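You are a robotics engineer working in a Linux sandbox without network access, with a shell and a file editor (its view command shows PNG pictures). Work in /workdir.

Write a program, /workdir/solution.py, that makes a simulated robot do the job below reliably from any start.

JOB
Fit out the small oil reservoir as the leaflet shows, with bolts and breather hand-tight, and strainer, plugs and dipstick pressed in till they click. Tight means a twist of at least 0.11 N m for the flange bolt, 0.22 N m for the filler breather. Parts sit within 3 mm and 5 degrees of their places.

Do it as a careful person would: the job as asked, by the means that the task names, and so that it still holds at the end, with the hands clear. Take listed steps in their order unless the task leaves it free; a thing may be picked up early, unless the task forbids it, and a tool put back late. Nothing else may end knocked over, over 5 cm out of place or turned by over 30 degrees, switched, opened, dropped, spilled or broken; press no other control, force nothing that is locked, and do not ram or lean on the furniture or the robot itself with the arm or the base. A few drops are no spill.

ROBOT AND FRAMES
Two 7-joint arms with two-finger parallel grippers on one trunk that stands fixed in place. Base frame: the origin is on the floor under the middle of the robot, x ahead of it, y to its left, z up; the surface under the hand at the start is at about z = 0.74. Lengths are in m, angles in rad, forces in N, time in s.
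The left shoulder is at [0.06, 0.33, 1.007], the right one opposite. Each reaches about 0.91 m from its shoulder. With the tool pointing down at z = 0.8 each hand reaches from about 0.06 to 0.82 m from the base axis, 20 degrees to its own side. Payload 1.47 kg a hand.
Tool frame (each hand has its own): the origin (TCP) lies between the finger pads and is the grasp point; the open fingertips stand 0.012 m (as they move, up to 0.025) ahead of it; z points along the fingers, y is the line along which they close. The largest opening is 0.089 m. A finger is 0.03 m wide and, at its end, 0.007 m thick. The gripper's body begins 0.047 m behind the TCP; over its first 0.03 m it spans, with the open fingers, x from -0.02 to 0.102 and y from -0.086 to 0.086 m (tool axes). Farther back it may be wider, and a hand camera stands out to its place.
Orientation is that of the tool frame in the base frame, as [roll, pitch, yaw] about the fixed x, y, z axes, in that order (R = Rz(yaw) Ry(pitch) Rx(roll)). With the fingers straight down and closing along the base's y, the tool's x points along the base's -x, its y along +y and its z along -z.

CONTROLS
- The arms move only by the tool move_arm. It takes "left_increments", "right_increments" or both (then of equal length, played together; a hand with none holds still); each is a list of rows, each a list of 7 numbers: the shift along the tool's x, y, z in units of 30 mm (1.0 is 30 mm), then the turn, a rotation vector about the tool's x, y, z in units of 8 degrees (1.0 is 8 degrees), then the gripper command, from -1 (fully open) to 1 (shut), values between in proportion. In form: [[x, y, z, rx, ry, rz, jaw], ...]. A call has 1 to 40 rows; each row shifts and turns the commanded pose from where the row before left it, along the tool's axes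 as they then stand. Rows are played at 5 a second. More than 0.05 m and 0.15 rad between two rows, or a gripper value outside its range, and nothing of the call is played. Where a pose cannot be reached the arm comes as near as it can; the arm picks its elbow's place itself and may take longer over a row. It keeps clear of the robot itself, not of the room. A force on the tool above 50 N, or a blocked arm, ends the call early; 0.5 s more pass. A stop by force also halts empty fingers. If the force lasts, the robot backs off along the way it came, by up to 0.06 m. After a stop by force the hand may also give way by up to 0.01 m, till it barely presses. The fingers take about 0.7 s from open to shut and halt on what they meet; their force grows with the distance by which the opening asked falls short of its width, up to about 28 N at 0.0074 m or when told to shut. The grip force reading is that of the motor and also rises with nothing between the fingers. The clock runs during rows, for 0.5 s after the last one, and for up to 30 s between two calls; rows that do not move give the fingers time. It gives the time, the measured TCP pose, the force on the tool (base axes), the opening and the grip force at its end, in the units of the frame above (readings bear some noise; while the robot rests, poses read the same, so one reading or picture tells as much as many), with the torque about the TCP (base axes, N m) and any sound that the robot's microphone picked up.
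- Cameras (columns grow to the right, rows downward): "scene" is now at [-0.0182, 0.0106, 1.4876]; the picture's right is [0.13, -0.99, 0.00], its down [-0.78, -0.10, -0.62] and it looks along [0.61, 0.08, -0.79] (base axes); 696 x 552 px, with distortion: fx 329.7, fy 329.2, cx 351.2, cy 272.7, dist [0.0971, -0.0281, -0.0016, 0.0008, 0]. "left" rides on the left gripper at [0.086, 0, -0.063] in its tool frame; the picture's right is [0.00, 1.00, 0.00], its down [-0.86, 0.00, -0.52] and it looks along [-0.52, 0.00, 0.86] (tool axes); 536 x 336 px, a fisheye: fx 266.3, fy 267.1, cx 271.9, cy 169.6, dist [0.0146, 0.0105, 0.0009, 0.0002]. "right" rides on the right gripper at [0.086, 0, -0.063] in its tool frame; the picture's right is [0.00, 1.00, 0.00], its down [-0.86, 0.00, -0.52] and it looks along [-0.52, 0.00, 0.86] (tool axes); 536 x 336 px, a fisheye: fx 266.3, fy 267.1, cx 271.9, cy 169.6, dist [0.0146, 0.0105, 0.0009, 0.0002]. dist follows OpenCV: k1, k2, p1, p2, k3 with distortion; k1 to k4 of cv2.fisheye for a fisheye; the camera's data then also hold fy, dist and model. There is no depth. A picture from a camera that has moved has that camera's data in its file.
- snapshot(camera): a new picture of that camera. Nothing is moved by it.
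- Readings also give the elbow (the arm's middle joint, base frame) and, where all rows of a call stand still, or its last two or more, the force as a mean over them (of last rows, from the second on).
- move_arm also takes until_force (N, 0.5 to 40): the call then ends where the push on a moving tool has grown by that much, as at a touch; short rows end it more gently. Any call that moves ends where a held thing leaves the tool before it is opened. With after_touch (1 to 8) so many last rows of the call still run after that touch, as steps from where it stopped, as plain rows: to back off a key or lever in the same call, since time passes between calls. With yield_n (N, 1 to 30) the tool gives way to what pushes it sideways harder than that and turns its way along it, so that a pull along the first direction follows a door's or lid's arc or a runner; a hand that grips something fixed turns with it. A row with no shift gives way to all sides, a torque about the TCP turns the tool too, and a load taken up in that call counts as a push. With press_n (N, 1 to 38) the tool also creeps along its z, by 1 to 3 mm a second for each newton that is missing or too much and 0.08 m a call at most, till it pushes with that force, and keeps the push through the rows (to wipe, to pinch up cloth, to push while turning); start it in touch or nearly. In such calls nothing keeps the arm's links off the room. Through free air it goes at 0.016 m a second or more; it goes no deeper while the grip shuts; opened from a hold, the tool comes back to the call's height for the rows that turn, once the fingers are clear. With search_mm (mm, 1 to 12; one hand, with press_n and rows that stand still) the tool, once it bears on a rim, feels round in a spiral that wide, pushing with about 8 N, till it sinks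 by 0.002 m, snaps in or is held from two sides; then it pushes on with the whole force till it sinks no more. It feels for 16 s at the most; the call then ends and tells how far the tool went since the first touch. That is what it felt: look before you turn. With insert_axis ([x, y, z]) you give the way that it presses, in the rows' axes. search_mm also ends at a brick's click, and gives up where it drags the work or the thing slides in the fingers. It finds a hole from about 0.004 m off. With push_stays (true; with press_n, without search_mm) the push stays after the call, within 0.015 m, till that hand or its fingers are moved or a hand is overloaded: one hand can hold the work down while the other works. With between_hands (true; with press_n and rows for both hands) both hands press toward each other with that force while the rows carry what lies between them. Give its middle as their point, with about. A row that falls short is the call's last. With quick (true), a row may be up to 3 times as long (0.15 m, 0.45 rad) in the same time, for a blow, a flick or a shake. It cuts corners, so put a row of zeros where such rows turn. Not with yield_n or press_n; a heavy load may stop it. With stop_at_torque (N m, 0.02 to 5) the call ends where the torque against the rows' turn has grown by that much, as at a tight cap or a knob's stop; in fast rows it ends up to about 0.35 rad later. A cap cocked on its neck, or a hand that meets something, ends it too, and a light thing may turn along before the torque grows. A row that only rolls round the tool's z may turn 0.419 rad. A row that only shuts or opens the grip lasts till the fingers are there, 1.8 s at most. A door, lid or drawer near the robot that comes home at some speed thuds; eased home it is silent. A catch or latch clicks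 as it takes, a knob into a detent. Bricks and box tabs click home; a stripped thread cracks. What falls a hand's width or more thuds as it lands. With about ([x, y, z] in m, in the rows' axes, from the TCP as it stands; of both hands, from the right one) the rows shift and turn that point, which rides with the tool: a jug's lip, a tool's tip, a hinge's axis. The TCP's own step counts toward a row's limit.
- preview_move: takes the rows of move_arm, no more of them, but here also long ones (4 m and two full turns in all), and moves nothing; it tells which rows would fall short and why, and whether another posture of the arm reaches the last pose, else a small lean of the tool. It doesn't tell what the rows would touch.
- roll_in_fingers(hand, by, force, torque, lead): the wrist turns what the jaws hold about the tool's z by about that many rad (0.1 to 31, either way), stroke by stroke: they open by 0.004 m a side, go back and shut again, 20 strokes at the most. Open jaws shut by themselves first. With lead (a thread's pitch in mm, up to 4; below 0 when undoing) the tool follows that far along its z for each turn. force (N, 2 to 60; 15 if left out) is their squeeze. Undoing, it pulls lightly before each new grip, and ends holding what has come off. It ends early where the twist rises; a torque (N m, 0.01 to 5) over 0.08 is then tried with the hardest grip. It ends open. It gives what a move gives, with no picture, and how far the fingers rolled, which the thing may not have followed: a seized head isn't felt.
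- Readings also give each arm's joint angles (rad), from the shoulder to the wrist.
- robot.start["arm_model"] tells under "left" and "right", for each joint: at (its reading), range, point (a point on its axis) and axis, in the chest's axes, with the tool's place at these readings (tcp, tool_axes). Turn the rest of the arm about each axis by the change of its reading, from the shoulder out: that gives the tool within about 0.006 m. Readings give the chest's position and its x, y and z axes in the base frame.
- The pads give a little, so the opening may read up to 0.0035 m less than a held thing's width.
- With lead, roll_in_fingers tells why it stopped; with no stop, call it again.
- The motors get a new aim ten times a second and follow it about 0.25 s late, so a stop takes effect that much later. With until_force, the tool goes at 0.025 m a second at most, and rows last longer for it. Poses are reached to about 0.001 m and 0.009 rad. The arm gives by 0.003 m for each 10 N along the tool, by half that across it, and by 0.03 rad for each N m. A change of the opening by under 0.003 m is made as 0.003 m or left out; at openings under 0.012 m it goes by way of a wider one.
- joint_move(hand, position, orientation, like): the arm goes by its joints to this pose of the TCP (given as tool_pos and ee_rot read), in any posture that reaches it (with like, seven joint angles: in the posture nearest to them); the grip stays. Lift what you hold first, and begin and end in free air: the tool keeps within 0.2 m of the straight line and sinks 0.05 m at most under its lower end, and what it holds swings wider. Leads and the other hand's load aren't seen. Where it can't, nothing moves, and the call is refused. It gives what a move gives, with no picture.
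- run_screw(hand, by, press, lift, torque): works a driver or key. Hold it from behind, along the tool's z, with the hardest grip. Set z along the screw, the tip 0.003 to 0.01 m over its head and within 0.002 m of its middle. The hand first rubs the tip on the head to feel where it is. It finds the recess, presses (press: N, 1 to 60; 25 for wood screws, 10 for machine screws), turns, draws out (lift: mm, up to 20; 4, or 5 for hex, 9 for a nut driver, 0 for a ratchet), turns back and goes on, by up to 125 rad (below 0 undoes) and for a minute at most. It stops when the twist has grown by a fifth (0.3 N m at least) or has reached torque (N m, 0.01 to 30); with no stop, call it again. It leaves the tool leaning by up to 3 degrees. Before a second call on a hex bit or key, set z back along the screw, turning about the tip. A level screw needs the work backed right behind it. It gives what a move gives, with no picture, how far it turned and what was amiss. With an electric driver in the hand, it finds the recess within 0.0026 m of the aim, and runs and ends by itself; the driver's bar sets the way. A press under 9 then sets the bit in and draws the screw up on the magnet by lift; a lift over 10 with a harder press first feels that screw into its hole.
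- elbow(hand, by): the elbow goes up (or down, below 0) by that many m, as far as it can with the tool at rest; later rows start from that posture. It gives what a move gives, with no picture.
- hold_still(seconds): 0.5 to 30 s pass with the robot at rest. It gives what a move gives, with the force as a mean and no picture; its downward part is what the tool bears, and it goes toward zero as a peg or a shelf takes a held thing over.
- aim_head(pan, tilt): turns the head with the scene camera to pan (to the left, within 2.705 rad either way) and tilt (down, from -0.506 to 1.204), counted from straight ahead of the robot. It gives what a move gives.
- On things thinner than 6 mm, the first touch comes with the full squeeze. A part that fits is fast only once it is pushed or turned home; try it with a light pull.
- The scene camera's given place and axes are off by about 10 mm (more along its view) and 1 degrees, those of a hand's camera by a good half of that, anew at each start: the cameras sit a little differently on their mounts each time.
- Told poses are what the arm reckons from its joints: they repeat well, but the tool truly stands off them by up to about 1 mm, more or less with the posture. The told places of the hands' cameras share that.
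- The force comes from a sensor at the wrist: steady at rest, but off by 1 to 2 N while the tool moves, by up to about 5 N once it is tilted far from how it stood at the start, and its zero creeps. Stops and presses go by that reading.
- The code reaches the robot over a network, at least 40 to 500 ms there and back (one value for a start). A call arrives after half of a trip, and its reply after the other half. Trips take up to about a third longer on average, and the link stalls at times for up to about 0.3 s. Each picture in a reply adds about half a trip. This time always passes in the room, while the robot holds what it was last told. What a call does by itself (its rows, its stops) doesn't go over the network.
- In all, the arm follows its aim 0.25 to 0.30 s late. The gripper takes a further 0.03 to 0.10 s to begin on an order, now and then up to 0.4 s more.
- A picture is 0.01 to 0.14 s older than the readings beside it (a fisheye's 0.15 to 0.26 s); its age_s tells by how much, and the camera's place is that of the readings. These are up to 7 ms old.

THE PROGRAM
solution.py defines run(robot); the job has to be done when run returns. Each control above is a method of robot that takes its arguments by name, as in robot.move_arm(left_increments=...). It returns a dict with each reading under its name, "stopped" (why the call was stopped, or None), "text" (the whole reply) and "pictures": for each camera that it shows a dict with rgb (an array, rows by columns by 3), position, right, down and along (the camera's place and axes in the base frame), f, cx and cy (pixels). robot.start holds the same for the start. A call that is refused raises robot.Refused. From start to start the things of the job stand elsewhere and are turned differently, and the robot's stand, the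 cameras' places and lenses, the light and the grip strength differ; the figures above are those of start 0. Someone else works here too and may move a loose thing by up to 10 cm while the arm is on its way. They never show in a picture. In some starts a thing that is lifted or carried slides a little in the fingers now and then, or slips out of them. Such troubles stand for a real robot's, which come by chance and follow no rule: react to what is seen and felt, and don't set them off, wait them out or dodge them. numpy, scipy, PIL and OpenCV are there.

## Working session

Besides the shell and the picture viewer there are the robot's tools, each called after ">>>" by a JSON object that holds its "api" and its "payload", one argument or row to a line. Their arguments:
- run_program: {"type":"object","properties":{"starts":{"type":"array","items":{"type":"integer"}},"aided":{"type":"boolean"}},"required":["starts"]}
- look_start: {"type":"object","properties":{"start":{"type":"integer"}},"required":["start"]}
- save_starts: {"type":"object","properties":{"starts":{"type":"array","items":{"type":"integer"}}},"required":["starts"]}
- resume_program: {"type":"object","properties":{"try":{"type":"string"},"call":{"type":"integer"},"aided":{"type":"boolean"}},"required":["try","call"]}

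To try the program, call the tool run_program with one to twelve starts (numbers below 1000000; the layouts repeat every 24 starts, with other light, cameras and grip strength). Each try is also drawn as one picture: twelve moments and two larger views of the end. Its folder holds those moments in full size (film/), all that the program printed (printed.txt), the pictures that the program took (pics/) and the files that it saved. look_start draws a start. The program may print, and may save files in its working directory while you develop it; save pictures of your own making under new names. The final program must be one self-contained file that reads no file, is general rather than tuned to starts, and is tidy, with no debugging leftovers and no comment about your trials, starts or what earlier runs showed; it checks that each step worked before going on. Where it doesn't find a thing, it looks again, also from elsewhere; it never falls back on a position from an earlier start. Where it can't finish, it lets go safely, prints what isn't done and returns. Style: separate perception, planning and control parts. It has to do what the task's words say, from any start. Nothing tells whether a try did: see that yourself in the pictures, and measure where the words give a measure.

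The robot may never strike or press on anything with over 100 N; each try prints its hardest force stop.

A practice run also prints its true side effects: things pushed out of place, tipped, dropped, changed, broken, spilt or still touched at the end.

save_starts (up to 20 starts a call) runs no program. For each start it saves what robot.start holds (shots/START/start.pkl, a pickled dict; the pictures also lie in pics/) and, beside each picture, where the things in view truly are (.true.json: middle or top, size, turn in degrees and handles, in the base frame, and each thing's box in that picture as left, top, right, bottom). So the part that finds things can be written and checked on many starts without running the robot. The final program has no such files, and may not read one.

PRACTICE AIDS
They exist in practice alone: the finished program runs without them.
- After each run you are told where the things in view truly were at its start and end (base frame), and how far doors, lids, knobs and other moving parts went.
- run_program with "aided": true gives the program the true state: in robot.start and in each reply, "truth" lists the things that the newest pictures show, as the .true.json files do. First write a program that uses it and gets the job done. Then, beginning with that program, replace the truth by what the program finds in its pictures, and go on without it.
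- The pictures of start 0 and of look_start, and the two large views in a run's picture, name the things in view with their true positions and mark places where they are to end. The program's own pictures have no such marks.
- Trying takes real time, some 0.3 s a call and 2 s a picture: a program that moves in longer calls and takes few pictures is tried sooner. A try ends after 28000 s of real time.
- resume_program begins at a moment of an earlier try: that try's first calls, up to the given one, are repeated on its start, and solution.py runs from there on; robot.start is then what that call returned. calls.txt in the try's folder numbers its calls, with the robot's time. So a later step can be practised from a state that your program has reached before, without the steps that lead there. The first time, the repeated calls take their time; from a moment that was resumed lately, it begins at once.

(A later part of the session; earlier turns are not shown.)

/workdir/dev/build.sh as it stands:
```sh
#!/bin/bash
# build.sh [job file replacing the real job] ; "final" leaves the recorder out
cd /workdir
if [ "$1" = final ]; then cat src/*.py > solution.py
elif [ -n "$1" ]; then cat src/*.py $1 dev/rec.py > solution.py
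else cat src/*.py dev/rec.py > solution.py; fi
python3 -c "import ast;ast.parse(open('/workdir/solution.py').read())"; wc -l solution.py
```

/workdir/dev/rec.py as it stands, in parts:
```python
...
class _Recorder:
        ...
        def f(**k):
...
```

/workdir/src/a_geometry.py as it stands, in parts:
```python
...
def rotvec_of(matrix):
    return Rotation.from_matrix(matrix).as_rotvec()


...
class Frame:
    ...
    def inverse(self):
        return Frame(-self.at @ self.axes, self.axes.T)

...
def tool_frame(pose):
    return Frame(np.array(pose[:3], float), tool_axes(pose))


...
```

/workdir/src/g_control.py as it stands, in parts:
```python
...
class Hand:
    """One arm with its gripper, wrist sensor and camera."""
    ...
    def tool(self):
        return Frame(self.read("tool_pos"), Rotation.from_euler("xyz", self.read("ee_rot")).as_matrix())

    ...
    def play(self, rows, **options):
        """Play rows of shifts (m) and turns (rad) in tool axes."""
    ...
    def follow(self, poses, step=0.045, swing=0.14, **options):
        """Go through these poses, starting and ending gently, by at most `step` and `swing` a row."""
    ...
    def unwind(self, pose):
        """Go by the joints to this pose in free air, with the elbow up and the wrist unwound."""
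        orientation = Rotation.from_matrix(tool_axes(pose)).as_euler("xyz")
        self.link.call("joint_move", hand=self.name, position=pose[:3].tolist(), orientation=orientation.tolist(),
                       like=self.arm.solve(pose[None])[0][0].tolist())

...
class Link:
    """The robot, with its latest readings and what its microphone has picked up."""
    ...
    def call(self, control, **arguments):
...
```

```bash
cd /workdir && cat dev/mont.py && python3 dev/mont.py runs/014_start0/log.pkl 0 16 4 tmp/m.png 0.8; cat runs/014_start0/trace.txt | cut -c1-230 | head -60
```

```text
import sys,pickle,numpy as np,cv2
def mont(ims,cols,path,scale=1):
    ims=[cv2.resize(i,None,fx=scale,fy=scale,interpolation=cv2.INTER_CUBIC) if scale!=1 else i for i in ims]
    h=max(i.shape[0] for i in ims);w=max(i.shape[1] for i in ims)
    rows=(len(ims)+cols-1)//cols
    W=np.zeros((rows*h,cols*w,3),np.uint8)
    for k,i in enumerate(ims):
        if i.ndim==2: i=np.dstack([i]*3)
        W[(k//cols)*h:(k//cols)*h+i.shape[0],(k%cols)*w:(k%cols)*w+i.shape[1]]=i
    cv2.imwrite(path,W[...,::-1])
if __name__=='__main__':
    L=pickle.load(open(sys.argv[1],'rb')); a,b=int(sys.argv[2]),int(sys.argv[3])
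    mont([d['pic']['rgb'] for d in L[a:b]],int(sys.argv[4]),sys.argv[5],float(sys.argv[6]) if len(sys.argv)>6 else 1)
    print(len(L))
40
1 3.7 joint l 0  [0.2601, 0.55, 1.0999] [-3.142, -0.002, 0.84] F [0.3, 0.1, -0.2] T [-0.01, 0.04, 0.01] g 0.0887 q [-0.8, -0.6, -0.0, 2.2, -0.0, 1.5, 0.0] 
2 7.3 joint r 0  [0.2591, -0.55, 1.0995] [-3.142, -0.002, -0.838] F [0.0, 0.1, 0.1] T [0.0, 0.0, 0.0] g 0.0887 q [-0.8, -0.6, -0.0, 2.2, -0.0, 1.5, 0.0] 
3 8.5 aim_h r 0 {'pan': 0.0, 'tilt': 0.85} [0.2598, -0.5499, 1.0996] [-3.142, -0.002, -0.836] F [0.1, 0.0, 0.1] T [0.0, 0.02, 0.0] g 0.0887 q [-0.8, -0.6, -0.0, 2.2, -0.0, 1.5, 0.0] 
4 snapshot scene #0 scene
5 12.9 move_ l 17  [0.6604, 0.1023, 0.9784] [-3.14, -0.002, -0.363] F [-0.3, 0.2, -0.1] T [-0.05, -0.03, 0.01] g 0.0887 q [0.1, 0.7, 0.5, 1.1, -0.3, 1.4, 0.2] 
6 13.8 move_ l 1  [0.6614, 0.1035, 0.9754] [-3.14, -0.003, -0.363] F [0.2, 0.2, 0.0] T [-0.06, 0.04, 0.01] g 0.0887 q [0.0, 0.7, 0.5, 1.1, -0.3, 1.4, 0.2] 
7 snapshot left #1 tank
8 17.7 move_ l 15  [0.6432, 0.0968, 0.9759] [3.14, -0.009, -2.101] F [0.0, 0.3, -0.3] T [-0.04, 0.03, 0.01] g 0.0887 q [-0.1, 0.7, 0.8, 1.2, -0.5, 1.4, -1.5] 
9 snapshot left #2 tank
10 20.7 move_ l 11  [0.6655, 0.1868, 0.9384] [-3.141, -1.038, -1.758] F [-0.2, -0.1, -0.3] T [-0.03, 0.01, 0.07] g 0.0887 q [-0.7, 1.1, 1.1, 1.3, 0.1, 1.3, -1.7] 
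11 21.6 move_ l 1  [0.6646, 0.1869, 0.9365] [-3.138, -1.047, -1.759] F [-0.4, 0.0, -0.3] T [-0.03, 0.0, 0.1] g 0.0887 q [-0.7, 1.1, 1.1, 1.4, 0.1, 1.2, -1.7] 
12 snapshot left #3 tank
13 24.5 move_ l 10  [0.5892, 0.1606, 0.9368] [3.129, -1.047, -0.7] F [0.4, -0.1, 0.1] T [0.01, 0.06, 0.0] g 0.0887 q [-1.2, 0.9, 1.6, 2.5, 0.6, -0.4, -1.5] 
14 snapshot left #4 tank
15 27.1 move_ l 1  [0.5892, 0.1606, 0.9368] [3.129, -1.047, -0.702] F [0.3, -0.1, 0.2] T [0.03, 0.06, 0.0] g 0.0 q [-1.2, 0.9, 1.6, 2.5, 0.6, -0.4, -1.5] 
16 30.4 move_ l 13  [0.5887, 0.1362, 0.9235] [-3.14, -0.002, 0.009] F [0.0, -0.3, -0.2] T [0.02, -0.01, 0.0] g 0.0 q [-1.8, -0.7, 1.9, 1.7, 0.7, 1.3, -0.1] 
17 31.3 move_ l 1  [0.588, 0.1388, 0.9139] [-3.14, -0.004, 0.007] F [-0.3, 0.0, -0.1] T [0.0, -0.05, 0.0] g 0.0 q [-1.8, -0.7, 1.9, 1.7, 0.7, 1.2, -0.1] 
18 32.1 move_ l 1  [0.589, 0.1377, 0.9127] [3.134, 0.007, 0.007] F [0.2, 0.0, -0.4] T [0.01, 0.05, 0.01] g 0.0 q [-1.9, -0.7, 1.9, 1.7, 0.7, 1.3, -0.1] 
19 33.0 move_ l 1  [0.5879, 0.1372, 0.9144] [-3.14, -0.003, 0.007] F [0.1, 0.3, -0.3] T [-0.04, 0.01, 0.0] g 0.0 q [-1.8, -0.7, 1.9, 1.7, 0.7, 1.2, -0.1] 
20 33.9 move_ l 1  [0.5876, 0.137, 0.913] [-3.14, -0.003, 0.007] F [0.1, 0.3, -0.2] T [-0.04, 0.01, 0.0] g 0.0 q [-1.8, -0.7, 1.9, 1.7, 0.7, 1.2, -0.1] 
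21 36.5 move_ l 16 {'until_force': 3} [0.5885, 0.1379, 0.8998] [-3.14, -0.002, 0.0] F [-0.1, 0.2, 0.0] T [-0.01, -0.03, 0.0] g 0.0 q [-1.9, -0.7, 1.9, 1.7, 0.7, 1.2, -0.1] {'stopped': 'stopped in row 10 (left hand): the force on t
22 37.6 move_ l 2  [0.5885, 0.1376, 0.9506] [-3.14, -0.003, 0.0] F [-0.1, 0.0, -0.3] T [0.0, -0.01, 0.0] g 0.0 q [-1.8, -0.7, 1.9, 1.6, 0.7, 1.3, -0.1] 
23 39.1 move_ l 1  [0.5885, 0.1375, 0.9501] [-3.14, -0.002, 0.0] F [0.0, 0.0, -0.3] T [-0.01, -0.01, 0.0] g 0.0887 q [-1.8, -0.7, 1.9, 1.6, 0.7, 1.3, -0.1] 
24 41.0 move_ l 6  [0.4721, 0.1871, 0.965] [3.138, -0.258, 0.002] F [0.5, 0.2, -0.1] T [-0.05, 0.05, -0.01] g 0.0887 q [-0.9, -0.7, 1.1, 2.4, 0.7, 1.0, -0.2] 
25 snapshot left #5 survey
26 43.9 move_ l 10  [0.5163, 0.4986, 0.9649] [-3.142, -0.265, 0.691] F [0.2, -0.1, 0.0] T [0.02, 0.04, 0.0] g 0.0887 q [-1.7, -0.4, 1.3, 2.2, 0.4, 0.8, 0.0] 
27 snapshot left #6 survey
28 46.4 move_ l 8  [0.7177, 0.4485, 0.9643] [-3.142, -0.262, 0.52] F [0.2, 0.0, -0.2] T [0.01, 0.04, -0.01] g 0.0887 q [-2.6, -0.7, 2.1, 1.4, 0.6, 1.1, 0.0] 
29 snapshot left #7 survey
30 47.5 move_ l 1  [0.7176, 0.4482, 0.968] [3.14, -0.264, 0.52] F [0.3, -0.1, -0.1] T [0.03, 0.04, -0.01] g 0.0887 q [-2.6, -0.7, 2.1, 1.4, 0.6, 1.1, 0.0] 
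31 51.0 move_ l 14  [0.26, 0.5511, 1.1011] [3.142, -0.002, 0.836] F [0.3, 0.1, 0.0] T [0.0, 0.04, -0.01] g 0.0887 q [-1.6, -0.7, 0.5, 2.2, 0.3, 1.6, -0.3] 
32 55.7 move_ r 20  [0.6381, 0.0999, 0.9768] [3.142, -0.262, 0.641] F [-0.2, 0.0, 0.3] T [0.0, -0.02, 0.01] g 0.0887 q [0.3, 0.8, 0.6, 1.1, -0.5, 1.2, 0.2] 
33 56.6 move_ r 1  [0.6393, 0.0998, 0.9761] [3.142, -0.264, 0.641] F [0.3, -0.3, 0.3] T [0.03, 0.05, 0.02] g 0.0887 q [0.3, 0.8, 0.6, 1.1, -0.5, 1.1, 0.2] 
34 snapshot right #8 tank
35 60.7 move_ r 16  [0.5731, 0.0859, 0.9369] [-3.141, -1.045, 0.288] F [0.4, -0.3, 0.2] T [0.01, 0.07, 0.07] g 0.0887 q [0.4, 0.4, 0.4, 2.0, -2.0, 0.5, 2.1] 
36 snapshot right #9 tank
37 65.8 move_ r 21  [0.6411, 0.0704, 0.9697] [3.14, 0.262, -1.806] F [0.8, 0.2, 0.5] T [-0.05, 0.12, 0.03] g 0.0887 q [0.3, 0.8, 0.4, 1.1, -0.1, 1.2, 2.4] 
38 snapshot right #10 tank
39 73.7 move_ r 35  [0.59, 0.1344, 0.932] [-3.136, 0.265, 2.739] F [-0.2, 0.0, 0.4] T [0.01, -0.03, 0.0] g 0.0887 q [0.4, 1.0, 0.9, 0.9, -1.0, 1.5, -1.6] 
40 snapshot right #11 tank
41 76.2 move_ r 1  [0.5899, 0.1343, 0.9319] [-3.136, 0.265, 2.737] F [0.0, -0.4, 0.2] T [0.06, 0.01, 0.02] g 0.0 q [0.4, 1.0, 0.9, 0.9, -1.0, 1.5, -1.6] 
42 77.1 move_ r 1  [0.5901, 0.1343, 0.9348] [3.138, 0.261, 2.735] F [0.1, -0.2, 0.3] T [0.03, 0.02, 0.01] g 0.0 q [0.4, 1.0, 0.9, 0.9, -1.0, 1.5, -1.6] 
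43 82.4 move_ r 23  [0.5863, 0.0399, 0.9278] [3.138, -0.005, 0.005] F [-0.4, -0.3, 0.5] T [0.06, -0.05, 0.0] g 0.0 q [0.2, 0.7, 0.7, 1.2, -0.5, 1.3, 0.9] 
44 83.2 move_ r 1  [0.5852, 0.04, 0.911] [-3.138, 0.0, 0.007] F [-0.1, -0.4, 0.7] T [0.08, 0.0, 0.0] g 0.0 q [0.2, 0.8, 0.7, 1.3, -0.5, 1.3, 0.9] 
45 84.1 move_ r 1  [0.5862, 0.0395, 0.9093] [-3.138, 0.0, 0.007] F [0.0, -0.3, 0.3] T [0.05, 0.0, 0.01] g 0.0 q [0.2, 0.8, 0.7, 1.3, -0.5, 1.3, 0.8] 
46 85.0 move_ r 1  [0.5863, 0.0397, 0.9108] [3.137, 0.0, 0.007] F [0.2, -0.3, 0.2] T [0.05, 0.02, 0.0] g 0.0 q [0.2, 0.8, 0.7, 1.3, -0.5, 1.3, 0.9] 
47 87.4 move_ r 16 {'until_force': 3} [0.5868, 0.0397, 0.9005] [3.137, 0.002, 0.007] F [-0.2, -0.4, 0.8] T [0.05, 0.0, 0.01] g 0.0 q [0.2, 0.8, 0.7, 1.3, -0.5, 1.3, 0.9] {'stopped': 'stopped in row 9 (right hand): the force on the
48 88.5 move_ r 2  [0.5859, 0.0396, 0.9496] [-3.138, 0.002, 0.009] F [0.2, -0.3, 0.3] T [0.04, 0.01, 0.01] g 0.0 q [0.2, 0.7, 0.7, 1.2, -0.4, 1.4, 0.8] 
49 89.9 move_ r 1  [0.5861, 0.0395, 0.9501] [-3.138, 0.002, 0.009] F [0.0, -0.2, 0.1] T [0.04, 0.0, 0.0] g 0.0887 q [0.2, 0.7, 0.7, 1.2, -0.4, 1.4, 0.8] 
50 91.8 move_ r 6  [0.471, -0.0115, 0.9635] [-3.141, -0.263, -0.012] F [-0.2, -0.2, 0.2] T [0.03, -0.01, 0.02] g 0.0887 q [-0.1, 0.1, 0.8, 2.1, -0.3, 0.9, 0.9] 
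51 snapshot right #12 survey
52 94.9 move_ r 10  [0.5172, -0.3232, 0.963] [3.138, -0.26, -0.658] F [-0.1, -0.3, 0.2] T [0.05, 0.0, 0.02] g 0.0887 q [-0.4, -0.2, 0.5, 2.3, -0.1, 0.8, 0.8] 
53 snapshot right #13 survey
54 97.4 move_ r 8  [0.7431, -0.2662, 0.9619] [-3.138, -0.527, -0.642] F [0.0, -0.3, 0.1] T [0.05, 0.0, 0.03] g 0.0887 q [-0.1, 0.5, 0.4, 1.5, -0.8, 0.9, 1.3] 
55 snapshot right #14 survey
56 99.9 move_ r 8  [0.7664, -0.0463, 0.9614] [3.142, -0.522, -0.346] F [-0.2, -0.2, 0.3] T [0.04, -0.02, 0.03] g 0.0887 q [0.2, 0.9, 0.5, 1.0, -0.8, 1.1, 1.1] 
57 snapshot right #15 survey
58 101.0 move_ r 1  [0.7663, -0.0467, 0.9636] [-3.14, -0.522, -0.348] F [0.0, -0.5, 0.1] T [0.07, 0.0, 0.05] g 0.0887 q [0.2, 0.9, 0.5, 1.0, -0.8, 1.1, 1.1] 
59 105.4 move_ r 19  [0.2611, -0.5501, 1.1001] [-3.141, 0.0, -0.84] F [0.0, -0.1, 0.1] T [0.01, -0.01, 0.0] g 0.0887 q [-0.8, -0.6, -0.0, 2.2, -0.0, 1.5, 0.0] 
60 108.5 move_ l 11  [0.4806, 0.5255, 0.8439] [-3.14, -0.002, 0.433] F [0.0, 0.1, -0.7] T [-0.01, 0.0, 0.0] g 0.0887 q [-1.5, 0.3, 1.0, 2.2, -0.4, 0.8, 0.3] 
```

View /workdir/tmp/m.png

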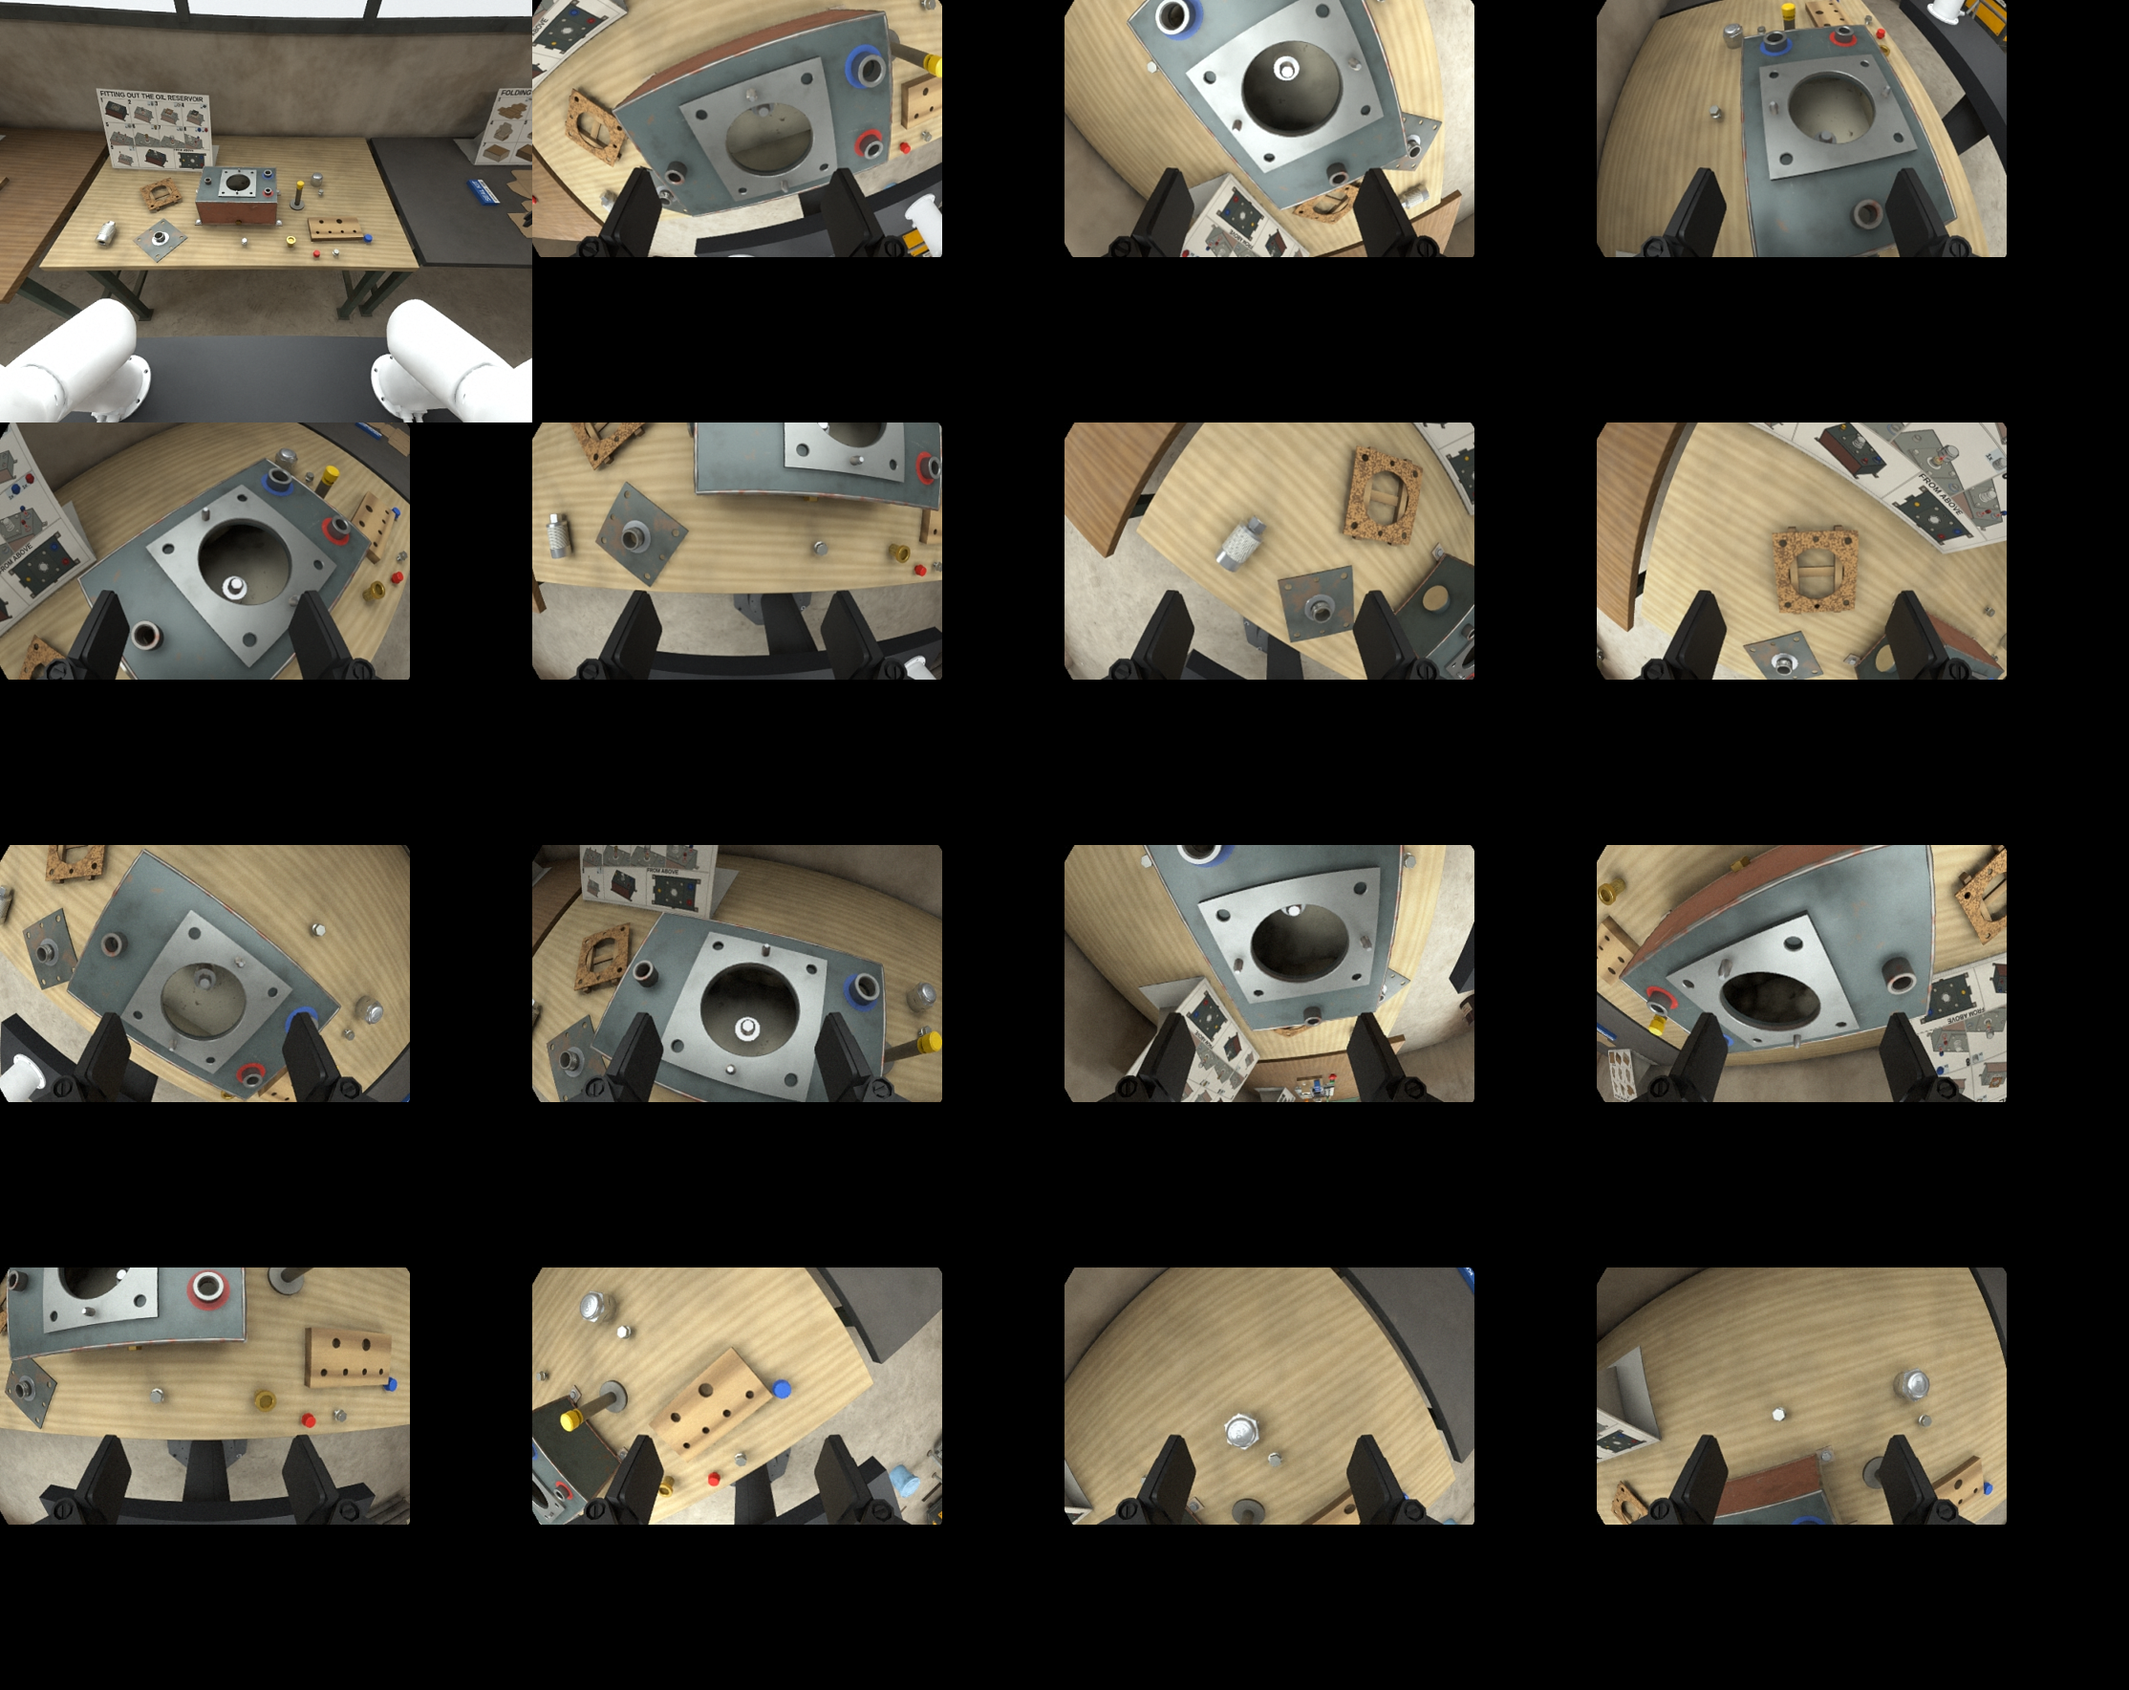

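```bash
cd /workdir && cat > dev/j_settle.py <<'EOF'
def run(robot):
    link=Link(robot); hands=[Hand(link,n) for n in('left','right')]
    for h in hands: h.unwind(h.home)
    h=hands[1]; rng=np.random.default_rng(0)
    def err(p):
        t=h.tool; f=tool_frame(p); return ' '.join('%5.1f'%v for v in np.r_[(t.at-f.at)*1e3,rotvec_of(t.axes@f.axes.T)*1e3])
    for k in range(6):
        p=np.array([.5,-.2,1.0,0,0])+rng.normal(size=5)*[.05,.05,.01,.8,.1]
        h.follow([p]); print('big   ',err(p))
        h.play([np.zeros(6)]); print(' zero ',err(p))
        link.call('hold_still',seconds=1); print(' hold ',err(p))
        for j in range(3):
            s=h.tool.inverse()@tool_frame(p)
            h.play([np.r_[s.at,rotvec_of(s.axes)]]+[np.zeros(6)]*(k%2*3)); a=err(p)
            link.call('hold_still',seconds=1); print(' fix  ',a,' | ',err(p))
EOF
dev/build.sh dev/j_settle.py
```

```text
854 solution.py
```

>>> {"api": "run_program", "payload": {
  "starts": [2],
  "aided": true
}}

```text
start 2: the program ran to its end; ended at 90 s after 56 calls; force stops 0; side effects: none; picture: runs/015_start2/film.png
truly, at the start (base frame, m): cork gasket middle [0.528, 0.241, 0.755], turned -91.0 degrees; cover plate middle [0.36, 0.259, 0.753], turned -179.0 degrees; filler screen middle [0.639, -0.129, 0.758], turned -71.0 degrees; suction strainer middle [0.454, 0.46, 0.761], turned 131.0 degrees; flange bolt middle [0.457, -0.404, 0.752], turned -48.0 degrees; flange bolt middle [0.257, -0.332, 0.752], turned -23.0 degrees; flange bolt middle [0.341, -0.445, 0.752], turned -93.0 degrees; flange bolt middle [0.33, -0.034, 0.752], turned 80.0 degrees; filler breather middle [0.3, 0.021, 0.763], turned -172.0 degrees; blue port plug middle [0.464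, -0.487, 0.752], turned -169.0 degrees; dipstick middle [0.476, -0.173, 0.808], turned -91.0 degrees; gasket rest middle [0.528, 0.241, 0.747], turned -91.0 degrees; dipstick stand middle [0.476, -0.173, 0.79], turned -91.0 degrees; bolt holder middle [0.35, -0.305, 0.751], turned -90.0 degrees; leaflet middle [0.756, 0.315, 0.873], turned -82.0 degrees
truly, at the end (base frame, m): cork gasket middle [0.528, 0.241, 0.755], turned -91.0 degrees; cover plate middle [0.36, 0.259, 0.753], turned -179.0 degrees; filler screen middle [0.639, -0.129, 0.758], turned -71.0 degrees; suction strainer middle [0.454, 0.46, 0.761], turned 131.0 degrees; flange bolt middle [0.457, -0.404, 0.752], turned -48.0 degrees; flange bolt middle [0.257, -0.332, 0.752], turned -23.0 degrees; flange bolt middle [0.341, -0.445, 0.752], turned -93.0 degrees; flange bolt middle [0.33, -0.034, 0.752], turned 80.0 degrees; filler breather middle [0.3, 0.021, 0.763], turned -172.0 degrees; red port plug middle [0.614, -0.064, 0.752], turned -77.0 degrees; blue port plug middle [0.464, -0.487, 0.752], turned -169.0 degrees; dipstick middle [0.476, -0.173, 0.808], turned -91.0 degrees; dipstick stand middle [0.476, -0.173, 0.79], turned -91.0 degrees; bolt holder middle [0.35, -0.305, 0.751], turned -90.0 degrees
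big      0.7   0.4  -0.0   3.5   0.7  -0.1
 zero    0.5  -0.2   0.1   3.5   0.7  -0.1
 hold    0.5  -0.2   0.1   3.5   0.7  -0.1
 fix     0.5  -0.2   0.1  -5.6  -0.0  -1.6  |    0.5  -0.1   0.1  -5.6  -0.0  -1.6
 fix    -0.4  -0.2  -0.0   4.5   0.8  -2.2  |   -0.4  -0.2  -0.1   3.5   0.7  -1.1
 fix    -0.4  -0.2  -0.1   3.5   0.7  -1.1  |   -0.4  -0.2  -0.1   3.5   0.7  -1.1
big     -0.2   1.6  -0.3  -8.2  -2.6   5.7
 zero    0.2   1.2  -0.4  -8.2  -2.6   6.7
 hold    0.2   1.2  -0.5  -8.2  -2.6   6.7
 fix    -0.1  -0.5   0.6   1.0  -1.3  -2.2  |   -0.1  -0.5   0.6   1.0  -1.3  -2.2
 fix    -0.2   0.4  -0.6   1.0  -1.3  -2.2  |   -0.2   0.4  -0.5   1.0  -1.3  -2.2
 fix    -0.1  -0.5   0.6   1.0  -1.3  -2.2  |   -0.1  -0.5   0.5   1.0  -1.3  -2.2
big      1.0  -0.4  -0.3   3.8   0.8   1.6
 zero    1.1   0.0  -0.3   3.9   1.8   1.6
 hold    1.1   0.0  -0.3   3.9   1.8   1.6
 fix    -0.1   0.2  -0.3  -5.4   1.4   0.7  |   -0.0   0.1  -0.4  -5.4   1.4   0.7
 fix    -0.0  -0.1   0.8   3.8   0.8   1.6  |   -0.0  -0.1   0.7   3.9   1.8   1.6
 fix     0.2   0.0  -0.2  -5.2   2.4   0.7  |    0.2  -0.1  -0.2  -5.2   2.4   0.7
big     -0.6   0.2   0.1   6.5  -1.8  -2.7
 zero   -0.5   0.2  -0.0   6.5  -1.8  -2.7
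 hold   -0.5   0.2  -0.0   6.5  -1.8  -2.7
 fix    -0.5   0.3  -0.0  -2.2  -1.5  -3.6  |   -0.5   0.3  -0.0  -2.2  -1.5  -3.6
 fix     0.7  -0.8  -0.1  -1.3  -1.2   5.5  |    0.7  -0.8  -0.1  -1.3  -1.2   5.5
 fix    -0.6   0.1  -0.1  -1.3  -1.2  -3.5  |   -0.6   0.1  -0.1  -1.3  -1.2  -3.5
big     -0.1   0.7   0.2  -0.4  -0.8   4.7
 zero   -0.1   0.3   0.3  -0.1  -1.8   4.7
 hold   -0.1   0.3   0.3  -0.1  -1.8   4.7
 fix    -0.1   0.3   0.3   0.3  -2.7  -3.2  |   -0.1   0.3   0.3   0.3  -2.7  -3.2
 fix     0.2  -0.8   0.4   1.4   8.1   5.1  |    0.1  -0.8   0.4  -0.5   7.5   4.9
 fix    -0.2   0.3  -0.8   1.0  -1.4  -4.2  |   -0.1   0.3  -0.7   1.0  -1.4  -4.2
big      0.1  -0.3   0.2   1.1  -1.5   1.2
 zero    0.2   0.1   0.4   1.1  -1.5   3.2
 hold    0.2   0.1   0.4   1.1  -1.5   3.2
 fix     0.2   0.1   0.4   1.1  -1.5   3.2  |    0.2   0.1   0.4   1.1  -1.5   3.2
 fix    -0.8   0.2  -0.7   1.1  -1.5  -5.8  |   -0.8   0.2  -0.7   1.1  -1.5  -5.8
 fix     0.5  -0.0   0.2   1.4   8.1   3.2  |    0.5  -0.0   0.2   1.4   8.1   3.2
cpu 0 pictures 0
```

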